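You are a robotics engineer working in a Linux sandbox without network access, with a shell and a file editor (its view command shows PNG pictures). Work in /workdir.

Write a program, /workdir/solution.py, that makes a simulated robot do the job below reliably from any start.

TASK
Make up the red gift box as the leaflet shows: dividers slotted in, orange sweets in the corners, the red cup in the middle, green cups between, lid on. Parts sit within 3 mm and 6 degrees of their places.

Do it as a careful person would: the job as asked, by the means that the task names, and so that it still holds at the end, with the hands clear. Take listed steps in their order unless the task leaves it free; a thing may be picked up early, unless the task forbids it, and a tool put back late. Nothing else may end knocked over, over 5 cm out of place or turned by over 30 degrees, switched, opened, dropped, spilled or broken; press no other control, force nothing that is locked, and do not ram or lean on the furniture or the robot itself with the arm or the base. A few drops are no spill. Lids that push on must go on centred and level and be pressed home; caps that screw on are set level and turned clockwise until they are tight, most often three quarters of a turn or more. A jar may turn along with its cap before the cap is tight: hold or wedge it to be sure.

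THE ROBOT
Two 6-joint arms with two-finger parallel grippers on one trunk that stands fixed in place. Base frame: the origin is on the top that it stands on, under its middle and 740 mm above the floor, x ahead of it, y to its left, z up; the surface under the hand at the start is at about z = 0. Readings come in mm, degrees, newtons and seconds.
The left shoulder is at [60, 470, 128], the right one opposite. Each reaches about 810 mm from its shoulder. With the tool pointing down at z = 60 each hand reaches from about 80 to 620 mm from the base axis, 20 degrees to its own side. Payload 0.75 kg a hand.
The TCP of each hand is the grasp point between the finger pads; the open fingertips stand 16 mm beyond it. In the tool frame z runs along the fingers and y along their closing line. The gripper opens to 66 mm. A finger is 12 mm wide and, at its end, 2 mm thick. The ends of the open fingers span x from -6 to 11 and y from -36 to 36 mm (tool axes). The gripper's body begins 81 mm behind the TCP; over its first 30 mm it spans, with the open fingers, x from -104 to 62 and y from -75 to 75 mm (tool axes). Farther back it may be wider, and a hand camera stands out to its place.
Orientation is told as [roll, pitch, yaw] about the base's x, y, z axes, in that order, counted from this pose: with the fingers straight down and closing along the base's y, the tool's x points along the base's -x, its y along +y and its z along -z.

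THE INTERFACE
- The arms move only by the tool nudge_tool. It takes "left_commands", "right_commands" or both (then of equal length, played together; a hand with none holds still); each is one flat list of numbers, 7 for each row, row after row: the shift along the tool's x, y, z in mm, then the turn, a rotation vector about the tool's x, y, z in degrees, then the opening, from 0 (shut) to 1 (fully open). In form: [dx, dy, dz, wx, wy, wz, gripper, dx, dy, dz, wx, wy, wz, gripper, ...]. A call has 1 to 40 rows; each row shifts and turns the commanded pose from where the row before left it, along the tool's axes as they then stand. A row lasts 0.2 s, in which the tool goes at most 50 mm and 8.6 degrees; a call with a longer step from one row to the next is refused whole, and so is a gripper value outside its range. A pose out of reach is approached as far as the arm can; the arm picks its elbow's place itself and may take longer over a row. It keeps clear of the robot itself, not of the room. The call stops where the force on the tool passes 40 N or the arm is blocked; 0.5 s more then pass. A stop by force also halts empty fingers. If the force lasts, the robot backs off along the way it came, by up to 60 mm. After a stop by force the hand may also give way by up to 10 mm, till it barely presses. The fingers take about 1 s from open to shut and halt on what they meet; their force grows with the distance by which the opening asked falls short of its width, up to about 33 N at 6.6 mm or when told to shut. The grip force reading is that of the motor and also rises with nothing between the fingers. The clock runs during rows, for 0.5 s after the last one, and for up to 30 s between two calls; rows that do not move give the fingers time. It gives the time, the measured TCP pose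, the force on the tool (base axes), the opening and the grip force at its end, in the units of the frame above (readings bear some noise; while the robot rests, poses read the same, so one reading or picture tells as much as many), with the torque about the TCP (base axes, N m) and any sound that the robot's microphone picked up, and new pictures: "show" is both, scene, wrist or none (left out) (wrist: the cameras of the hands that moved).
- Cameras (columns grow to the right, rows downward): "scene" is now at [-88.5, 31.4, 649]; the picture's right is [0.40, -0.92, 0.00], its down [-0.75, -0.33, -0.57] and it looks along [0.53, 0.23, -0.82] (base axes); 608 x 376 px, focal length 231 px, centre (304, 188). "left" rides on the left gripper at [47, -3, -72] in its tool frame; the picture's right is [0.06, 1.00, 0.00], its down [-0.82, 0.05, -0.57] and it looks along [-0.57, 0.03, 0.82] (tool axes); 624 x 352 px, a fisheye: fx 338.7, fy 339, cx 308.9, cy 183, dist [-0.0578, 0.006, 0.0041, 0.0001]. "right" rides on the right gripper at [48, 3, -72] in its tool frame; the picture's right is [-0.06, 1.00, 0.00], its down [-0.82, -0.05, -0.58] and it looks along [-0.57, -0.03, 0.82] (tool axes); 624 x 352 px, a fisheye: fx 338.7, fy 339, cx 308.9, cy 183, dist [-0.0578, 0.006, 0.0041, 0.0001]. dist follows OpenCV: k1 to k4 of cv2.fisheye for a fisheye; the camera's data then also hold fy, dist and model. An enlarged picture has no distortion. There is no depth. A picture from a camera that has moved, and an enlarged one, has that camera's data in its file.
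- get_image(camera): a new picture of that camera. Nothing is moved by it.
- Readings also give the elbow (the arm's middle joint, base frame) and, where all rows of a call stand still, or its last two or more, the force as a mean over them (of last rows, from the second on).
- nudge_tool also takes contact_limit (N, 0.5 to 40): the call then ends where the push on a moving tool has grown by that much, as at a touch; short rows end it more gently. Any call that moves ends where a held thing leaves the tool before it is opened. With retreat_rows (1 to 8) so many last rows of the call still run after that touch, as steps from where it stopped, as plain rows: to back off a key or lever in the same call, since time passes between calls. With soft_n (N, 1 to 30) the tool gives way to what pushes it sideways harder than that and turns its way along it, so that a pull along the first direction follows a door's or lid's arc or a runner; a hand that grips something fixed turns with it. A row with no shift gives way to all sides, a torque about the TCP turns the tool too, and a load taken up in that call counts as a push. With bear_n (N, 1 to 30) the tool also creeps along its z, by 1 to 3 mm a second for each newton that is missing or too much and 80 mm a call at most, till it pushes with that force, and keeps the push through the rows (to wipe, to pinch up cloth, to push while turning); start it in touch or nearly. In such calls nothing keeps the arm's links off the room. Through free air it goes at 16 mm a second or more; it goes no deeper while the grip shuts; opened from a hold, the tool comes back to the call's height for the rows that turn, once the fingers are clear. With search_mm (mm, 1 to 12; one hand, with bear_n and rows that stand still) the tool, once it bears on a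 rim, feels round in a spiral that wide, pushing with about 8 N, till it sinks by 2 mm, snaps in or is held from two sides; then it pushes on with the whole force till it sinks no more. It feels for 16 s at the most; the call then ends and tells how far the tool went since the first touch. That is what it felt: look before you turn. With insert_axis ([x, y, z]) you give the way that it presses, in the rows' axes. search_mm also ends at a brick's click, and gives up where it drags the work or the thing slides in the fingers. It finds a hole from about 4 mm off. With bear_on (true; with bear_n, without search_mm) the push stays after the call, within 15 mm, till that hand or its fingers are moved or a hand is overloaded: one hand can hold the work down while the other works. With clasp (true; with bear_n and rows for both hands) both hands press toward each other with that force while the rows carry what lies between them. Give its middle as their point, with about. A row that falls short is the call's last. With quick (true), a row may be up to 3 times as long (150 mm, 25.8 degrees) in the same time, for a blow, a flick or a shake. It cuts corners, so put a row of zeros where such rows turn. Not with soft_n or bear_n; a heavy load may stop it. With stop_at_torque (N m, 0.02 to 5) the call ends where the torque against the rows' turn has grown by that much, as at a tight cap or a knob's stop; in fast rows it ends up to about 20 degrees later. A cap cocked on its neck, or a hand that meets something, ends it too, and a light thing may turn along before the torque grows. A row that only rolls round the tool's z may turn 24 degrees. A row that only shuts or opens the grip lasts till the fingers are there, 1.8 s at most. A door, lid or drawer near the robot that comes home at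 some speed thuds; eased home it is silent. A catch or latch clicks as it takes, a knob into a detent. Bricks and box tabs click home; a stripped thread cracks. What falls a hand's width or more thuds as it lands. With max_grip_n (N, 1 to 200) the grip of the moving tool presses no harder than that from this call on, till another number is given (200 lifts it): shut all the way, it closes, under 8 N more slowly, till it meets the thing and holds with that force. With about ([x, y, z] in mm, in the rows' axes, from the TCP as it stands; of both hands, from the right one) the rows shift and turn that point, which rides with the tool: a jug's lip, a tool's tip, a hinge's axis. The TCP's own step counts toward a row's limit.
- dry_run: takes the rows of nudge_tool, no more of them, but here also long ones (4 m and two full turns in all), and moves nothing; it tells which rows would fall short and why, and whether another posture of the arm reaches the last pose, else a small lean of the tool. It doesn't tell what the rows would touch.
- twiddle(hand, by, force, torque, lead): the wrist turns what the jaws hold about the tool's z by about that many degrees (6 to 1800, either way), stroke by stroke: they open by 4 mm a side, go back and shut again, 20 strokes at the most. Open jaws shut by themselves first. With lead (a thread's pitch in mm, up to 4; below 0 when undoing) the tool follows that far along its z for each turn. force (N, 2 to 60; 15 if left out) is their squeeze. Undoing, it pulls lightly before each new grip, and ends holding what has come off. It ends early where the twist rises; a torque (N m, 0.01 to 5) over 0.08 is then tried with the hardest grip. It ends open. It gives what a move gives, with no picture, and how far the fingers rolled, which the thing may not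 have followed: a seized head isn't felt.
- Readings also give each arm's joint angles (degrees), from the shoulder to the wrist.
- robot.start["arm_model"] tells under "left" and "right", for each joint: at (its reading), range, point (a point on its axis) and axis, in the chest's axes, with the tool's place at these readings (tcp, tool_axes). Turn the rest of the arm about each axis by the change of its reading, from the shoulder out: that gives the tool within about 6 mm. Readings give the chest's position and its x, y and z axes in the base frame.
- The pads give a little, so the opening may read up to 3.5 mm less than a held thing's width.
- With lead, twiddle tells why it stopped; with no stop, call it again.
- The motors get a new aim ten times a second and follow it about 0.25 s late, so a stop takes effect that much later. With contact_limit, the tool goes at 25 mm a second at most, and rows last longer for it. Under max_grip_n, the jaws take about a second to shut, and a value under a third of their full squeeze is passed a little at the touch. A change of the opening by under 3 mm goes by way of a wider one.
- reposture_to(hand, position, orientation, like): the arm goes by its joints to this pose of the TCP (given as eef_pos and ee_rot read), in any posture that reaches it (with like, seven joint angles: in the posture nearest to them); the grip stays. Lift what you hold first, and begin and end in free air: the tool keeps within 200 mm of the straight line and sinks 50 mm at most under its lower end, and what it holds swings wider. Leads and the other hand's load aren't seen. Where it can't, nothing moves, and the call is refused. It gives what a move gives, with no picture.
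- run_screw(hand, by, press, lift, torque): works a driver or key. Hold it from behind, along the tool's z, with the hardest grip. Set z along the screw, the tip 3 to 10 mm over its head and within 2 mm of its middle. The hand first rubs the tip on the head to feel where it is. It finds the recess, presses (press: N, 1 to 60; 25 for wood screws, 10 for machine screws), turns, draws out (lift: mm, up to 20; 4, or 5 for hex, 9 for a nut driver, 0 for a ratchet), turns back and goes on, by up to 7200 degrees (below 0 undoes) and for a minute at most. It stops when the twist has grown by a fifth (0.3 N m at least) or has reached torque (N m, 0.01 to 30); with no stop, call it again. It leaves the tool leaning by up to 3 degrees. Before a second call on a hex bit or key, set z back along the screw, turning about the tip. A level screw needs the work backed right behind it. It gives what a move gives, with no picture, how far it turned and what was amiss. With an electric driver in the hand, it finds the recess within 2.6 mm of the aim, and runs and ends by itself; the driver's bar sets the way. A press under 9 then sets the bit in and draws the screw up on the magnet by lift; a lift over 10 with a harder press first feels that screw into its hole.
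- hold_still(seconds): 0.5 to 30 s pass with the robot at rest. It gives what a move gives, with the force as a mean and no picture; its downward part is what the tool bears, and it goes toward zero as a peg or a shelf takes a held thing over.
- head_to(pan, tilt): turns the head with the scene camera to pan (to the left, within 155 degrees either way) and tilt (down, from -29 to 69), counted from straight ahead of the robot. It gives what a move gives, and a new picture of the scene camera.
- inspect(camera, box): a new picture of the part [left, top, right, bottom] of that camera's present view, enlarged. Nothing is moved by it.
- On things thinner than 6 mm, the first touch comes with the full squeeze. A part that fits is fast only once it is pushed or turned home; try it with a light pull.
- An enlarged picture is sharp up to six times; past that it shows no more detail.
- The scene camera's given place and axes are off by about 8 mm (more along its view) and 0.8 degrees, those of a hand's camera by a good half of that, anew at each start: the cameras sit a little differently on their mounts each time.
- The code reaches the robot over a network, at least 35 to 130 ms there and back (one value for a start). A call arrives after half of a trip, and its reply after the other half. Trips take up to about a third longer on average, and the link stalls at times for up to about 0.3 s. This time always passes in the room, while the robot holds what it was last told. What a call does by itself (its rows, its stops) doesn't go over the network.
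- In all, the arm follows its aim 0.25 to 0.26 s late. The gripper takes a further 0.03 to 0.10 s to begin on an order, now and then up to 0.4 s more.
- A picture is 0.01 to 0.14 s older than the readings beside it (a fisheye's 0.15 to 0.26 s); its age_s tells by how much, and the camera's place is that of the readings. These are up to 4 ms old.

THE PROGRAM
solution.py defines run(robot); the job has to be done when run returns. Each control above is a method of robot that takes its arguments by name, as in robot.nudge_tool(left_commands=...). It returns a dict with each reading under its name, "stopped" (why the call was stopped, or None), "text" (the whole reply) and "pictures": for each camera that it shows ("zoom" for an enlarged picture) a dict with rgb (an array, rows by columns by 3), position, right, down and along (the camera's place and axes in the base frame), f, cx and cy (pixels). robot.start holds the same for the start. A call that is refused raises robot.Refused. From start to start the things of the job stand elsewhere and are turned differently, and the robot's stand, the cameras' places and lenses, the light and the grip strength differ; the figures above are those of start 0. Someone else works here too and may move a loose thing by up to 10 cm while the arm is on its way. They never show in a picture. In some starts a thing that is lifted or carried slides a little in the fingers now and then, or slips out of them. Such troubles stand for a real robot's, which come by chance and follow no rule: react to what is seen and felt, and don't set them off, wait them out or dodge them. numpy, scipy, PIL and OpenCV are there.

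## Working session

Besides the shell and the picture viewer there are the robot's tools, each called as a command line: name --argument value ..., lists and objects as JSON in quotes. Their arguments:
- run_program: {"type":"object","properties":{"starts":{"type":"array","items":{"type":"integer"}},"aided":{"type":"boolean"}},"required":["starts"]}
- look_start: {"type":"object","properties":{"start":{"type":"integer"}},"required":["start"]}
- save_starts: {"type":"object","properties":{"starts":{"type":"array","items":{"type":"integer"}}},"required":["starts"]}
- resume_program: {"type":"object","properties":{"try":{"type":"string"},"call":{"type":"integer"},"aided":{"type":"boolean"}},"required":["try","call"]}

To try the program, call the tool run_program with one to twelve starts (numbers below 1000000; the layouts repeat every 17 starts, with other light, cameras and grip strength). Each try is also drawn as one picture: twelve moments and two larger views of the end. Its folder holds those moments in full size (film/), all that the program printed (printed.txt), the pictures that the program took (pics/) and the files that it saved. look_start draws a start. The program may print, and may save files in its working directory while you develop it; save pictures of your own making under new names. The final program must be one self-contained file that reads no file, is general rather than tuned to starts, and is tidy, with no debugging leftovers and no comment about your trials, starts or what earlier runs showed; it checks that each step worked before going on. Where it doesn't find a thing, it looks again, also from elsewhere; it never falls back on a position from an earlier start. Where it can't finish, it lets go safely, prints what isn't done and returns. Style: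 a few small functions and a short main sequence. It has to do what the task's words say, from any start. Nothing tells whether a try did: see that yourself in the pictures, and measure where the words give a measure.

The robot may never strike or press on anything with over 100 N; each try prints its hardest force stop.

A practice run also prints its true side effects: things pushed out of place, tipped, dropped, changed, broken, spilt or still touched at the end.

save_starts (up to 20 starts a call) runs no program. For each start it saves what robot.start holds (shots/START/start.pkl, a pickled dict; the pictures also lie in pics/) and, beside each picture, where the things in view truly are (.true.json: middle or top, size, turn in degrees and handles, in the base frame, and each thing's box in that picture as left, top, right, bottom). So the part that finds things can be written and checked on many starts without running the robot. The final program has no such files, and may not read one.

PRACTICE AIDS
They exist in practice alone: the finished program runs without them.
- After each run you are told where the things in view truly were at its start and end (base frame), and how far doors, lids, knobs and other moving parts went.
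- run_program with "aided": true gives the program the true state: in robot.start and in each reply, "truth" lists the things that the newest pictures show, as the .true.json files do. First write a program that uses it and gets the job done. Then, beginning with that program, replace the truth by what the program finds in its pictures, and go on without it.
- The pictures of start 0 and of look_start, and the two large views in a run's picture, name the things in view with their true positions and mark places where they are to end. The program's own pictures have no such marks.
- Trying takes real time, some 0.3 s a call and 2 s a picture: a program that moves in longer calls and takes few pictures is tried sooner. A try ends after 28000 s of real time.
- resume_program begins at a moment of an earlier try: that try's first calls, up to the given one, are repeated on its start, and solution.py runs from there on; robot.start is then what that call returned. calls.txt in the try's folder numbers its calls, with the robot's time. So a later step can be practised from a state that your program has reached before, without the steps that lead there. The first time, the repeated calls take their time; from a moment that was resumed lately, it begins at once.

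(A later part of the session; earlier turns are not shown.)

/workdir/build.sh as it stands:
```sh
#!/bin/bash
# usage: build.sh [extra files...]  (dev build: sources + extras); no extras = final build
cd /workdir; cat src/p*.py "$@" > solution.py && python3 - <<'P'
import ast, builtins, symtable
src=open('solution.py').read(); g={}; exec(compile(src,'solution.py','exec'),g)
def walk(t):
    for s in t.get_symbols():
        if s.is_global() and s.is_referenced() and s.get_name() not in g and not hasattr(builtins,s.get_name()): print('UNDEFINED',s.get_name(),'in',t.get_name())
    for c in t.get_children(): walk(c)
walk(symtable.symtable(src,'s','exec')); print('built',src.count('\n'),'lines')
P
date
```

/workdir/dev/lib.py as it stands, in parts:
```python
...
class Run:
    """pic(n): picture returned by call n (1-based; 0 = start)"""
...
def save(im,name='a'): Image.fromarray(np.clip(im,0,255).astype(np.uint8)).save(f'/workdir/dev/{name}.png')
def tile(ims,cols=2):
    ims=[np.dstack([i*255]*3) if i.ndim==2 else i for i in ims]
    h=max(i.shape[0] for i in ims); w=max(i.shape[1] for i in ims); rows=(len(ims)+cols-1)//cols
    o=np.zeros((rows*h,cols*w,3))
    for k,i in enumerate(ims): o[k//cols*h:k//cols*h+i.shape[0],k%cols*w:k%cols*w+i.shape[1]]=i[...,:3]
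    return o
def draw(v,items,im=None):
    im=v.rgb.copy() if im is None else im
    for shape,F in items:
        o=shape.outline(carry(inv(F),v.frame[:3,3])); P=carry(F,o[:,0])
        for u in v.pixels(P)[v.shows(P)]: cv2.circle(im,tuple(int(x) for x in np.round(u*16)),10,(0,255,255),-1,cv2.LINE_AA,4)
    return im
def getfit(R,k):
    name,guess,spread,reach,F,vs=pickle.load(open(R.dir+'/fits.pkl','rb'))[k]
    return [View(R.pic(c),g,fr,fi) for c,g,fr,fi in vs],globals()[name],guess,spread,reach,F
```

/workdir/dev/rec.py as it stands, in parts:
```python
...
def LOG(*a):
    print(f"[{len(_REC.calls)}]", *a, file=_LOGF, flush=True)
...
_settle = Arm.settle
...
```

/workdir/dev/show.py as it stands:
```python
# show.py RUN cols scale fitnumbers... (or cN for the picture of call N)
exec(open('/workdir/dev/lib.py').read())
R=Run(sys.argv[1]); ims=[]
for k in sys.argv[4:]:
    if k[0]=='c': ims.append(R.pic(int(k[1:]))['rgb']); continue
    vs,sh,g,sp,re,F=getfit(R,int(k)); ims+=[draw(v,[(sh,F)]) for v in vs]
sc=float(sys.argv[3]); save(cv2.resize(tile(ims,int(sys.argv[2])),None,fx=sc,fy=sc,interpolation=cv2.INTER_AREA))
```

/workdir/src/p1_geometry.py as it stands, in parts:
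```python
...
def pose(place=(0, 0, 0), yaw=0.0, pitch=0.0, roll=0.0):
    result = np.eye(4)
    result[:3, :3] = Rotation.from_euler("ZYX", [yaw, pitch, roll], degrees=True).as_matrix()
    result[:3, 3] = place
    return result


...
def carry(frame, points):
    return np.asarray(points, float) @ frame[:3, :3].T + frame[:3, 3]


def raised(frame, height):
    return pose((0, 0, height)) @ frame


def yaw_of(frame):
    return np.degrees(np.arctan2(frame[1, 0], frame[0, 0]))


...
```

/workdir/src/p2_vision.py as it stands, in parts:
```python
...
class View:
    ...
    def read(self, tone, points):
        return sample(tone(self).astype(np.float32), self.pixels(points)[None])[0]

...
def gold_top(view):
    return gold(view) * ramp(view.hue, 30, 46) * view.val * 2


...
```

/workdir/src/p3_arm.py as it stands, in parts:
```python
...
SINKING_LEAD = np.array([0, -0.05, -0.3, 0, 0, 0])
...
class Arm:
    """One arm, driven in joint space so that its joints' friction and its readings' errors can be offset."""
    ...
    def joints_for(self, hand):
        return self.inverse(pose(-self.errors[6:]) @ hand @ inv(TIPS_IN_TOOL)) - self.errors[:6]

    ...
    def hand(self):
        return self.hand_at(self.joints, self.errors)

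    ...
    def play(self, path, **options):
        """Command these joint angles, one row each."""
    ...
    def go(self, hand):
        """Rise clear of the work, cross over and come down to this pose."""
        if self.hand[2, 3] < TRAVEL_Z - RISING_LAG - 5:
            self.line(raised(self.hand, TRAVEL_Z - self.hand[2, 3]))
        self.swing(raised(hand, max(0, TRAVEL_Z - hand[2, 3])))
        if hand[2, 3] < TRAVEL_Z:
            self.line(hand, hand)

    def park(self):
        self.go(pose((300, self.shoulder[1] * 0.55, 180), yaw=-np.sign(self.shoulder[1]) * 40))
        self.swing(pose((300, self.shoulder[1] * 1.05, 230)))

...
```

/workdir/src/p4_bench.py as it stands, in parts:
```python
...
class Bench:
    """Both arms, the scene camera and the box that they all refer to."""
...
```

```bash
cd /workdir && cat runs/015_start26/log.txt | cut -c1-220
```

```text
[4]   fit#0 fingers 1.00 [4.7 1.2 -17.1 0.1 -0.0 -0.3] at [286.6 5.7 191.4] 
[4]   fit#1 fingers 1.00 [1.5 1.2 -9.1 0.1 -0.0 -0.3] at [286.6 5.7 191.3] 
[4]   fit#2 fingers 1.00 [-1.7 1.2 -1.2 0.1 -0.0 -0.3] at [286.6 5.7 191.3] 
[7]   fit#3 fingers 1.00 [2.8 -2.1 -10.4 -0.2 -0.0 0.3] at [305.2 -374.7 333.3] 
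[7]   fit#4 fingers 1.00 [-0.4 -2.1 -2.5 -0.2 -0.0 0.3] at [305.2 -374.7 333.3] 
[7]   fit#5 fingers 1.00 [-3.6 -2.1 5.5 -0.2 -0.0 0.3] at [305.2 -374.7 333.3] 
[14]   fit#6 box 0.96 [-0.1 0.0 0.3 0.0 0.1 0.0] at [282.4 7.9 -13.3] 
[16]   fit#7 box 0.95 [-22.5 2.5 -0.6 0.2 1.4 -1.0] at [260.2 12.2 -0.6] 
[18]   fit#8 box 1.00 [-0.8 1.9 0.2 0.3 0.2 0.2] at [281.8 9.9 0.2] 
[20]   fit#9 box 0.98 [1.9 0.9 -0.7 0.2 -0.4 0.0] at [284.4 8.7 -0.7] 
[22]   fit#10 box 0.78 [-1.3 -2.4 2.5 0.0 -0.4 -0.1] at [281.0 5.6 2.5] 
[26]   fit#11 box 0.96 [-13.9 -10.3 -2.1 -2.4 -1.5 2.6] at [267.7 -1.2 -2.1] 
[28]   fit#12 box 0.99 [1.8 -0.4 -0.5 0.4 -0.2 -0.0] at [284.2 7.4 -0.5] 
[30]   fit#13 box 1.00 [-0.4 -1.4 0.1 -0.7 0.0 -0.3] at [281.9 6.5 0.1] 
[32]   fit#14 box 0.78 [-0.7 0.9 1.5 0.0 -0.4 0.0] at [281.8 8.8 1.5] 
[34] box [282.4 7.9 0.0 0.0 0.0 -4.7] errors [0.7 0.3 -0.3 0.6 -1.0 -0.4 9.7 -2.1 -0.6] [-1.4 0.2 -0.3 2.6 -1.7 0.8 10.4 -1.3 -0.5]
[39] [np.True_, np.True_, np.False_, np.False_]
[41]   fit#15 box 0.83 [0.4 0.2 1.1 -0.0 -0.1 0.0] at [282.8 8.1 1.1] 
[44]   fit#16 divider 0.98 [2.7 -1.5 0.2 0.0 -0.0 0.1] at [174.5 236.4 22.2] 
[47]     settle 2 [0.7 0.8 -1.2] at [174.5 236.4 23.2]
[49] gap 2.2
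[53]   fit#17 box 0.59 [0.1 0.0 0.0 -0.0 -0.0 -0.0] at [282.5 7.9 0.0] true 262 7 26 y-95 t0
[54]   fit#18 box 0.81 [0.9 2.0 4.0 0.4 -0.2 -0.0] at [283.5 9.9 4.0] true 262 7 26 y-95 t0
[54]   fit#19 divider 0.71 [0.2 -0.4 0.4 0.1 -0.6 -0.9] at [255.9 13.1 79.9] true 235 12 80 y-95 t0
[54]     ends [-3.1 1.7 9.1] [-3.1 3.5 8.7]
[58]     settle 4 [-0.2 -0.8 0.4] at [253.3 10.3 69.5]
[59]   fit#20 box 0.55 [-0.0 -0.0 -0.0 -0.0 -0.0 0.0] at [282.5 7.9 -0.0] true 262 7 26 y-95 t0
[60]   fit#21 box 0.79 [1.0 2.2 4.5 0.5 -0.3 -0.0] at [283.7 10.1 4.5] true 262 7 26 y-95 t0
[60]   fit#22 divider 0.71 [-0.2 -0.0 -0.2 0.2 -0.2 -0.0] at [252.9 9.7 71.2] true 232 9 71 y-95 t1
[60]     ends [0.5 -0.5 0.5] [0.5 0.2 -0.2]
[62]   fit#23 box 0.57 [0.1 -0.3 -0.0 0.0 -0.0 0.1] at [282.5 7.6 -0.0] true 262 7 26 y-95 t0
[63]   fit#24 box 0.78 [0.9 2.2 4.7 0.5 -0.3 -0.0] at [283.6 9.8 4.7] true 262 7 26 y-95 t0
[63]   fit#25 divider 0.74 [0.2 -0.1 0.3 0.0 -5.2 0.4] at [253.4 9.2 55.7] true 233 9 55 y-95 t6
[63]     ends [-0.7 0.3 12.4] [0.1 0.6 -5.1]
[65]   fit#26 box 0.64 [0.3 -1.0 -0.0 0.0 -0.0 0.1] at [282.7 6.6 -0.0] true 262 6 26 y-95 t0
[66]   fit#27 box 0.76 [1.0 2.3 4.8 0.5 -0.3 0.0] at [283.9 8.8 4.8] true 262 6 26 y-95 t0
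[66]   fit#28 divider 0.73 [0.5 0.3 -0.1 -0.0 -9.0 0.8] at [253.7 7.7 35.0] true 233 8 36 y-94 t10
[66]     ends [-1.2 1.5 24.4] [1.5 0.1 -6.8]
[68]   fit#29 box 0.63 [0.5 -1.3 -0.0 -0.0 0.0 0.1] at [283.1 5.2 -0.0] true 263 4 26 y-95 t0
[69]   fit#30 box 0.76 [1.0 2.3 4.8 0.5 -0.3 0.0] at [284.3 7.5 4.8] true 263 4 26 y-95 t0
[69]   fit#31 divider 0.74 [0.6 0.3 0.4 0.0 -7.1 0.8] at [254.3 6.4 33.2] true 234 6 33 y-94 t9
[69]     ends [0.7 2.1 29.5] [2.7 0.8 2.6]
[73]   fit#32 box 0.62 [-0.0 -0.1 -0.0 0.0 -0.0 0.0] at [283.1 5.2 -0.0] true 263 4 26 y-95 t0
[74]   fit#33 box 0.83 [1.2 2.4 5.1 0.5 -0.3 -0.0] at [284.4 7.5 5.1] true 263 4 26 y-95 t0
[74]   fit#34 divider 0.62 [0.0 1.2 1.3 -0.0 -0.5 -0.0] at [254.2 10.2 19.3] true 233 6 20 y-95 t0
[74]     ends [-0.1 1.2 2.0] [-0.1 1.2 0.5]
[78]   fit#35 divider 1.00 [1.4 -5.3 0.1 0.0 -0.0 -0.2] at [135.8 246.1 22.1] true 119 248 22 y-104 t0
[80]     settle 1 [0.3 -0.3 1.8] at [135.8 246.1 23.1]
[82] gap 1.9
[86]   fit#36 box 0.84 [-0.1 0.1 0.0 0.0 0.0 -0.0] at [283.0 5.2 -0.0] true 263 4 26 y-95 t0
[87]   fit#37 box 0.85 [1.3 2.4 5.5 0.5 -0.3 0.0] at [284.5 7.5 5.5] true 263 4 26 y-95 t0
[87]   fit#38 divider 0.76 [0.2 -0.2 1.0 0.5 -0.2 -0.0] at [311.4 3.2 78.3] true 291 2 78 y-94 t0
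[87]     ends [-0.2 -1.3 7.1] [-0.2 -1.3 7.6]
[93]     settle 6 [1.2 -0.2 -0.8] at [312.8 3.0 71.8]
[94]   fit#39 box 0.83 [0.0 -0.0 0.0 0.0 -0.0 -0.0] at [283.0 5.2 -0.0] true 263 4 26 y-95 t0
[95]   fit#40 box 0.82 [1.3 2.4 5.6 0.5 -0.3 0.0] at [284.5 7.5 5.6] true 263 4 26 y-95 t0
[95]   fit#41 divider 0.74 [0.4 -0.3 0.0 0.4 -0.2 -0.0] at [313.3 2.3 70.2] true 293 2 69 y-95 t0
[95]     ends [0.4 0.5 -0.5] [0.4 1.1 -1.2]
[97]   fit#42 box 0.82 [-0.0 0.0 0.0 0.0 0.0 -0.0] at [283.0 5.2 -0.0] true 263 4 26 y-95 t0
[98]   fit#43 box 0.83 [1.4 2.5 5.6 0.5 -0.3 -0.0] at [284.6 7.6 5.6] true 263 4 26 y-95 t0
[98]   fit#44 divider 0.54 [0.1 0.5 -0.7 0.0 1.6 0.9] at [312.8 2.8 55.5] true 292 2 55 y-95 t0
[98]     ends [0.3 1.5 1.7] [0.4 -1.0 5.4]
[100]   fit#45 box 0.85 [0.0 -0.0 0.0 -0.0 -0.0 -0.0] at [283.0 5.2 0.0] true 263 4 26 y-95 t0
[101]   fit#46 box 0.82 [1.4 2.5 5.6 0.5 -0.3 0.0] at [284.6 7.6 5.6] true 263 4 26 y-95 t0
[101]   fit#47 divider 0.49 [-0.3 0.8 -1.0 0.0 -2.7 -1.7] at [312.9 2.8 29.8] true 292 2 30 y-95 t0
[101]     ends [-0.9 -2.5 8.8] [-0.5 3.3 -1.3]
[103]   fit#48 box 0.83 [-0.0 0.0 0.0 0.0 0.0 -0.0] at [283.0 5.2 0.0] true 263 4 26 y-95 t0
[104]   fit#49 box 0.80 [1.4 2.4 5.7 0.5 -0.3 0.0] at [284.6 7.6 5.7] true 263 4 26 y-95 t0
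[104]   fit#50 divider 0.38 [0.0 0.3 -0.2 0.0 0.2 0.0] at [312.5 1.9 20.8] true 292 1 21 y-95 t0
[104]     ends [1.0 -0.4 4.4] [1.0 0.3 3.3]
[108]   fit#51 box 0.88 [0.0 -0.0 0.0 0.0 -0.0 0.0] at [283.0 5.2 0.0] true 263 4 26 y-95 t0
[109]   fit#52 box 0.88 [1.4 2.4 5.7 0.5 -0.3 0.0] at [284.6 7.6 5.7] true 263 4 26 y-95 t0
[109]   fit#53 divider 0.66 [-0.0 0.1 1.8 0.0 0.1 -0.1] at [312.6 2.9 19.8] true 292 1 20 y-95 t0
[109]     ends [0.0 -0.1 1.6] [0.0 0.3 2.0]
[113]   fit#54 divider 1.00 [0.9 -6.6 0.1 0.0 -0.0 0.1] at [205.1 230.7 22.1] true 187 232 22 y-103 t180
[117]     settle 3 [-0.2 -0.2 0.5] at [205.1 230.7 23.1]
[119] gap 2.0
[123]   fit#55 box 0.52 [0.0 -0.0 -0.0 -0.0 -0.0 0.0] at [283.1 5.2 0.0] true 263 4 26 y-95 t0
[124]   fit#56 box 0.67 [1.3 2.4 5.9 0.5 -0.3 0.0] at [284.6 7.5 5.9] true 263 4 26 y-95 t0
[124]   fit#57 divider 0.57 [-1.3 -0.9 0.5 0.7 -0.3 -0.7] at [280.1 -25.2 82.1] true 259 -26 82 y-5 t180
[124]     ends [-0.6 -2.6 11.1] [-0.6 -0.1 11.0]
[129]     settle 5 [0.5 -0.1 -1.0] at [282.7 -23.5 71.8]
[130]   fit#58 box 0.53 [0.0 -0.0 -0.0 -0.0 -0.0 0.0] at [283.1 5.2 0.0] true 263 4 26 y-95 t0
[131]   fit#59 box 0.68 [1.3 2.5 5.9 0.6 -0.3 -0.0] at [284.6 7.6 5.9] true 263 4 26 y-95 t0
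[131]   fit#60 divider 0.60 [0.1 -0.0 0.1 0.5 0.1 -0.0] at [281.3 -24.3 70.0] true 260 -25 69 y-5 t179
[131]     ends [0.6 -0.4 -1.3] [0.6 -0.2 -0.7]
[133]   fit#61 box 0.54 [0.0 -0.4 -0.0 -0.0 0.0 0.1] at [283.1 4.7 0.0] true 263 4 26 y-94 t0
[134]   fit#62 box 0.70 [1.3 2.5 5.9 0.6 -0.3 0.0] at [284.6 7.2 5.9] true 263 4 26 y-94 t0
[134]   fit#63 divider 0.52 [-0.1 0.1 0.1 0.0 -5.7 -0.3] at [282.4 -26.4 57.2] true 262 -27 57 y-5 t174
[134]     ends [-0.3 -3.4 14.8] [0.8 -0.5 -4.6]
[136]   fit#64 box 0.57 [0.9 -2.1 -0.0 -0.0 -0.0 0.4] at [283.8 2.5 -0.0] true 263 2 26 y-94 t0
[137]   fit#65 box 0.69 [1.3 2.5 5.8 0.5 -0.3 -0.0] at [285.3 5.0 5.8] true 263 2 26 y-94 t0
[137]   fit#66 divider 0.44 [0.0 0.7 -0.2 0.0 -14.1 0.2] at [283.5 -28.1 42.6] true 263 -29 43 y-5 t164
[137]     ends [-3.8 -3.4 39.7] [2.5 -3.4 -7.5]
[139]   fit#67 box 0.56 [-0.1 -0.2 -0.0 -0.0 -0.0 0.0] at [283.8 2.4 -0.0] true 263 2 26 y-94 t0
[140]   fit#68 box 0.68 [1.4 2.6 5.8 0.5 -0.3 -0.0] at [285.3 4.8 5.8] true 263 2 26 y-94 t0
[140]   fit#69 divider 0.45 [-0.0 0.4 0.1 0.0 -13.9 0.0] at [283.6 -28.8 42.8] true 263 -30 43 y-5 t164
[140]     ends [-3.7 -4.3 49.1] [2.7 -3.5 1.5]
[144]   fit#70 box 0.52 [0.0 0.0 -0.0 0.0 -0.0 0.0] at [283.8 2.4 -0.0] true 263 2 26 y-94 t0
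[145]   fit#71 box 0.70 [1.4 2.5 5.9 0.5 -0.3 -0.1] at [285.4 4.8 5.9] true 263 2 26 y-94 t0
[145]   fit#72 divider 0.23 [-0.0 -4.0 -2.3 0.0 0.6 -0.4] at [280.4 -28.2 15.7] true 293 -1 20 y-94 t0
[145]     ends [0.1 -4.7 -3.2] [0.2 -3.4 -1.3]
[149]   fit#73 divider 0.98 [-0.6 -9.3 0.2 0.0 -0.0 -0.1] at [238.0 224.8 22.2] true 220 225 22 y-104 t180
[153]     settle 3 [0.4 -0.0 0.0] at [238.0 224.8 23.2]
[155] gap 2.2
[159]   fit#74 box 0.66 [0.0 0.0 0.0 -0.0 0.0 -0.1] at [283.8 2.4 -0.0] true 263 2 26 y-94 t0
[160]   fit#75 box 0.61 [1.4 2.4 5.9 0.5 -0.3 -0.0] at [285.4 4.7 5.9] true 263 2 26 y-94 t0
[160]   fit#76 divider 0.56 [0.9 0.4 -0.5 0.4 -0.1 0.6] at [287.7 32.8 82.3] true 266 31 83 y-4 t180
[160]     ends [1.9 1.8 10.9] [1.9 0.1 11.7]
[163]     settle 3 [0.9 -0.0 -0.7] at [285.2 31.0 72.1]
[164]   fit#77 box 0.68 [-0.0 0.0 0.0 -0.0 0.0 -0.0] at [283.8 2.4 -0.0] true 263 2 26 y-94 t0
[165]   fit#78 box 0.54 [1.4 2.3 5.8 0.4 -0.3 0.0] at [285.4 4.7 5.8] true 263 2 26 y-94 t0
[165]   fit#79 divider 0.50 [-0.6 0.1 0.1 0.4 0.2 -0.1] at [286.0 31.9 70.4] true 265 30 71 y-5 t179
[165]     ends [0.4 0.1 -1.5] [0.4 -0.1 0.4]
[167]   fit#80 box 0.70 [-0.1 -0.0 0.0 -0.0 -0.0 -0.0] at [283.8 2.4 0.0] true 263 2 26 y-94 t0
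[168]   fit#81 box 0.79 [1.5 2.6 5.9 0.6 -0.3 0.0] at [285.4 4.8 5.9] true 263 2 26 y-94 t0
[168]   fit#82 divider 0.47 [-0.2 -0.8 0.4 0.0 -0.4 -0.1] at [285.4 32.0 53.4] true 264 31 53 y-4 t179
[168]     ends [-0.4 0.4 1.5] [-0.4 0.0 1.4]
[170]   fit#83 box 0.77 [0.0 -0.9 0.0 -0.0 -0.0 -0.1] at [283.7 1.4 0.0] true 263 1 26 y-94 t0
[171]   fit#84 box 0.83 [1.5 2.6 5.9 0.6 -0.3 0.0] at [285.4 3.9 5.9] true 263 1 26 y-94 t0
[171]   fit#85 divider 0.48 [-0.0 -0.9 0.5 0.0 -0.6 -0.4] at [286.8 30.8 27.3] true 265 30 26 y-4 t179
[171]     ends [1.0 -1.0 1.7] [1.0 -0.9 0.8]
[173]   fit#86 box 0.78 [0.1 0.0 0.0 -0.0 -0.0 0.0] at [283.8 1.5 0.0] true 263 1 26 y-94 t0
[174]   fit#87 box 0.80 [1.5 2.6 5.8 0.6 -0.3 0.0] at [285.4 3.9 5.8] true 263 1 26 y-94 t0
[174]   fit#88 divider 0.33 [0.0 -0.8 0.5 0.0 -0.1 -0.5] at [286.9 31.2 20.0] true 266 30 20 y-4 t179
[174]     ends [1.2 -1.0 3.0] [1.2 -0.1 3.0]
[178]   fit#89 box 0.65 [-0.0 -0.0 0.0 -0.0 0.0 -0.0] at [283.8 1.4 0.0] 
[179]   fit#90 box 0.84 [1.5 2.6 5.9 0.6 -0.3 0.0] at [285.4 3.9 5.9] 
[179]   fit#91 divider 0.67 [0.1 -1.2 2.2 0.0 -0.0 -0.4] at [285.8 30.7 20.2] 
[179]     ends [0.1 -1.7 2.2] [0.1 -0.6 2.2]
[185]   fit#92 box 0.99 [-0.1 -0.0 0.0 0.0 -0.0 0.1] at [283.7 1.4 0.0] 
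[185] real 236 cpu 13
```

```bash
cd /workdir && python3 dev/show.py 015_start26 2 1 25 63 && cat > dev/t12.py <<'E'
exec(open('/workdir/dev/lib.py').read())
Arm.restart=lambda s:None
R=Run('015_start26'); a=Arm(R,'left')
for ns in ((55,56,57,58,61,64,67),(92,93,96,99,102),(128,129,132,135,138),(162,163,166,169,172)):
    o=[]
    for n in ns: a.read(R.calls[n-1][2]); o.append(np.r_[a.hand[:3,3],yaw_of(a.hand)])
    print(*(np.array(o)-o[-4]))
E
python3 dev/t12.py
```

```text
[ 1.6  1.  -2.8  0.4] [ 0.4  2.5 -4.8  0.4] [1.3 0.3 1.1 0.4] [0. 0. 0. 0.] [  0.7  -0.4 -15.8  -0.3] [  0.7  -1.5 -36.1  -0.1] [  1.2  -2.8 -38.4  -0.1]
[-0.1  0.8 -0.9  0.4] [0. 0. 0. 0.] [ -1.    0.6 -14.    0.1] [ -1.1   0.2 -39.4   0.1] [ -1.1  -0.5 -49.1   0. ]
[-1.   1.  -2.3  0. ] [0. 0. 0. 0.] [  1.3  -2.2 -13.1  -0.2] [  2.3  -4.4 -27.4   0.2] [  2.5  -4.7 -27.6   0.1]
[ 0.8 -0.8  0.2  0.1] [0. 0. 0. 0.] [ -0.2   1.  -17.4   0.4] [  1.1  -0.  -43.6   0.5] [  1.3   0.2 -50.8   0.4]
```

View /workdir/dev/a.png

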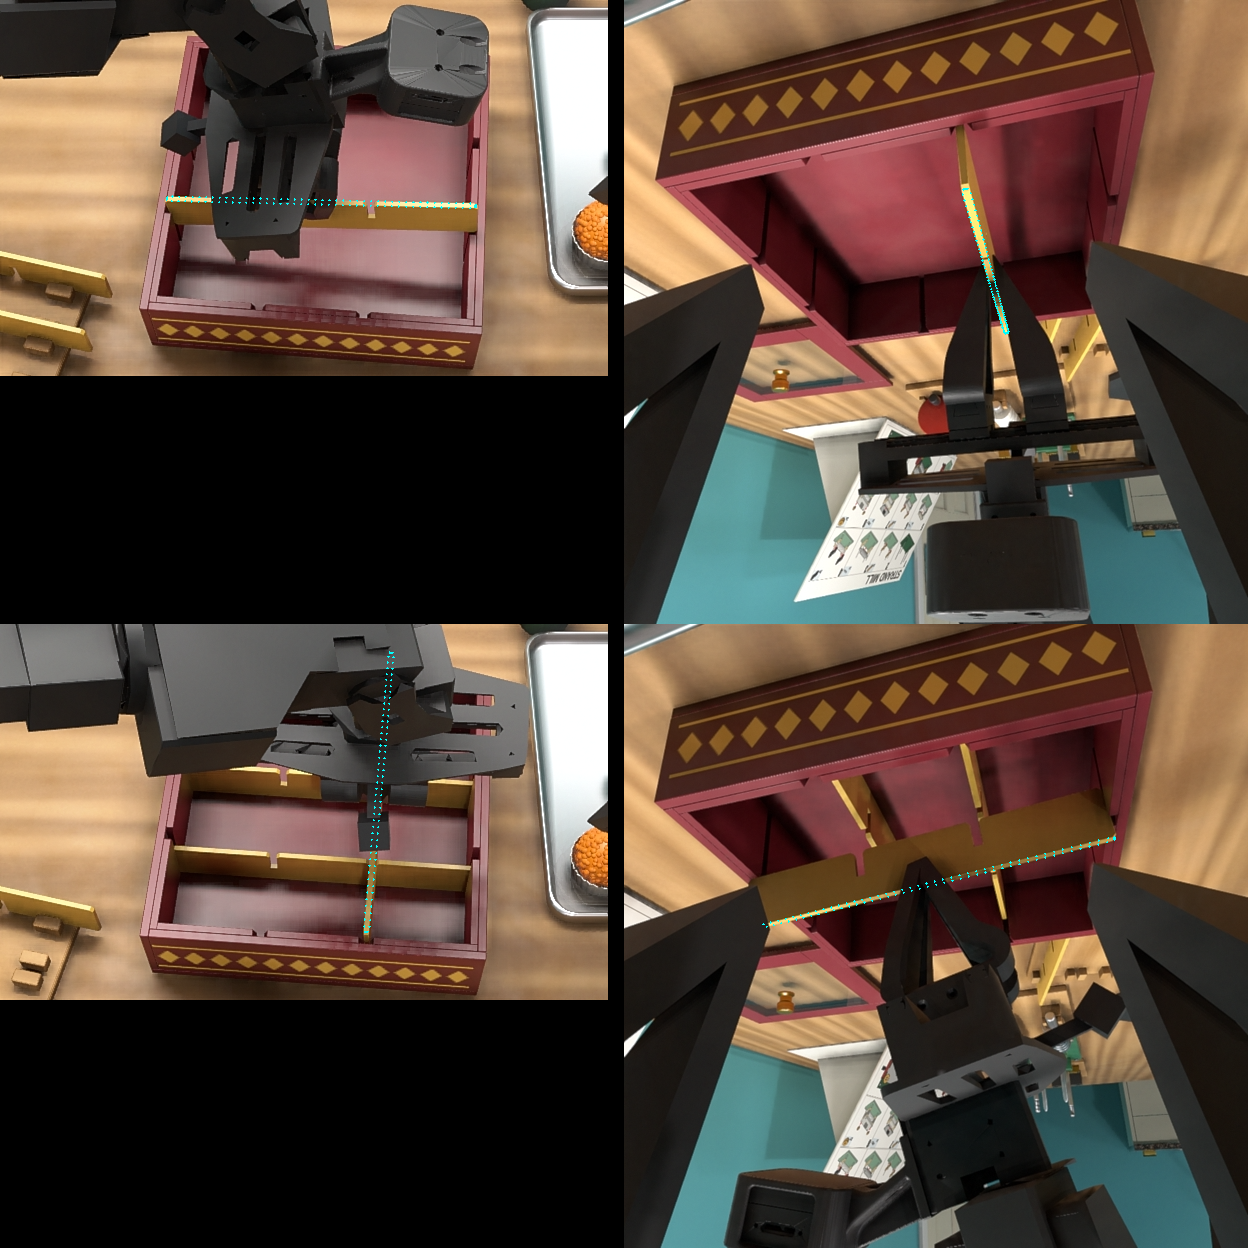

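```bash
cd /workdir && cat > dev/x3.py <<'E'
def run(robot):
    b=Bench(robot); b.right.park()
    a=b.left; rng=np.random.default_rng(1); D={}
    for k in range(8):
        H=pose((300+rng.uniform(-30,30),60+rng.uniform(-50,50),95),-90*(k//4),-15); a.go(H)
        for mode in (0,1,2,3,4)*2:
            _settle(a,H,1,2); p=a.hand; q=a.joints; e=np.eye(6)[1]
            g=a.joints_for(raised(p,-8))-q
            if mode==0: a.play([a.aim+g/2,a.aim+g])
            if mode==1: a.play([a.aim+e*.5,a.aim+e*1])
            c=q+[0,-.05,-.55,0,0,0]
            if mode==2: a.play([c+e*.5,c+e*1])
            if mode==3: a.play([c+e*1])
            if mode==4: a.play([q+SINKING_LEAD+g/2,q+SINKING_LEAD+g])
            D.setdefault(mode,[]).append(np.r_[carry(pose(yaw=-q[0]),(a.hand-p)[:3,3]),yaw_of(a.hand)-yaw_of(p)])
    for m,d in D.items(): LOG(m,'mean',np.mean(d,0)*10,'std',np.std(d,0)*10)
E
./build.sh dev/x3.py dev/rec.py
```

```text
built 790 lines
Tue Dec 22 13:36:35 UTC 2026
```

run_program --starts '[29,30]' --aided true

```text
start 29: the program ran to its end; ended at 322 s after 232 calls; force stops 0; side effects: none; picture: runs/016_start29/film.png
truly, at the start (base frame, mm): 
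truly, at the end (base frame, mm):

start 30: the program ran to its end; ended at 361 s after 239 calls; force stops 0; side effects: none; picture: runs/016_start30/film.png
truly, at the start (base frame, mm): 
truly, at the end (base frame, mm):
```

```bash
cd /workdir && cat runs/016_start*/log.txt | cut -c1-220
```

```text
[232] 0 mean [3.6 1.5 -61.7 0.6] std [8.2 2.3 17.9 1.4]
[232] 1 mean [-6.4 -0.3 -68.6 -0.1] std [4.8 3.0 16.8 1.3]
[232] 2 mean [-11.2 7.4 -57.8 -1.6] std [6.6 3.8 22.7 1.6]
[232] 3 mean [-13.2 9.2 -59.2 -1.4] std [6.8 6.1 24.9 1.6]
[232] 4 mean [-10.8 9.1 -56.9 0.3] std [8.6 8.3 11.2 1.6]
[232] real 171 cpu 1
[239] 0 mean [1.7 -0.2 -63.7 0.1] std [4.7 2.6 16.0 1.2]
[239] 1 mean [-8.5 -0.8 -64.0 -0.1] std [6.4 4.4 17.7 1.3]
[239] 2 mean [-22.1 1.4 -73.0 0.9] std [12.3 3.4 24.4 2.4]
[239] 3 mean [-23.7 -1.5 -67.9 -0.1] std [11.8 3.2 23.7 1.6]
[239] 4 mean [-27.5 0.7 -75.7 0.9] std [23.7 3.6 8.8 1.4]
[239] real 187 cpu 1
```

```bash
cd /workdir && cat > dev/t13.py <<'E'
exec(open('/workdir/dev/lib.py').read())
R=Run('015_start26'); ims=[]
for k in (44,88):
    vs,sh,g,sp,re,F=getfit(R,k); ims+=[draw(vs[0],[(sh,F)]),draw(vs[1],[(sh,F)])[:376]]
    ims+=[gold_top(vs[0])*.6,gold_top(vs[1])[:376]*.6]
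save(tile(ims))
E
python3 dev/t13.py
```

```text
(no output)
```

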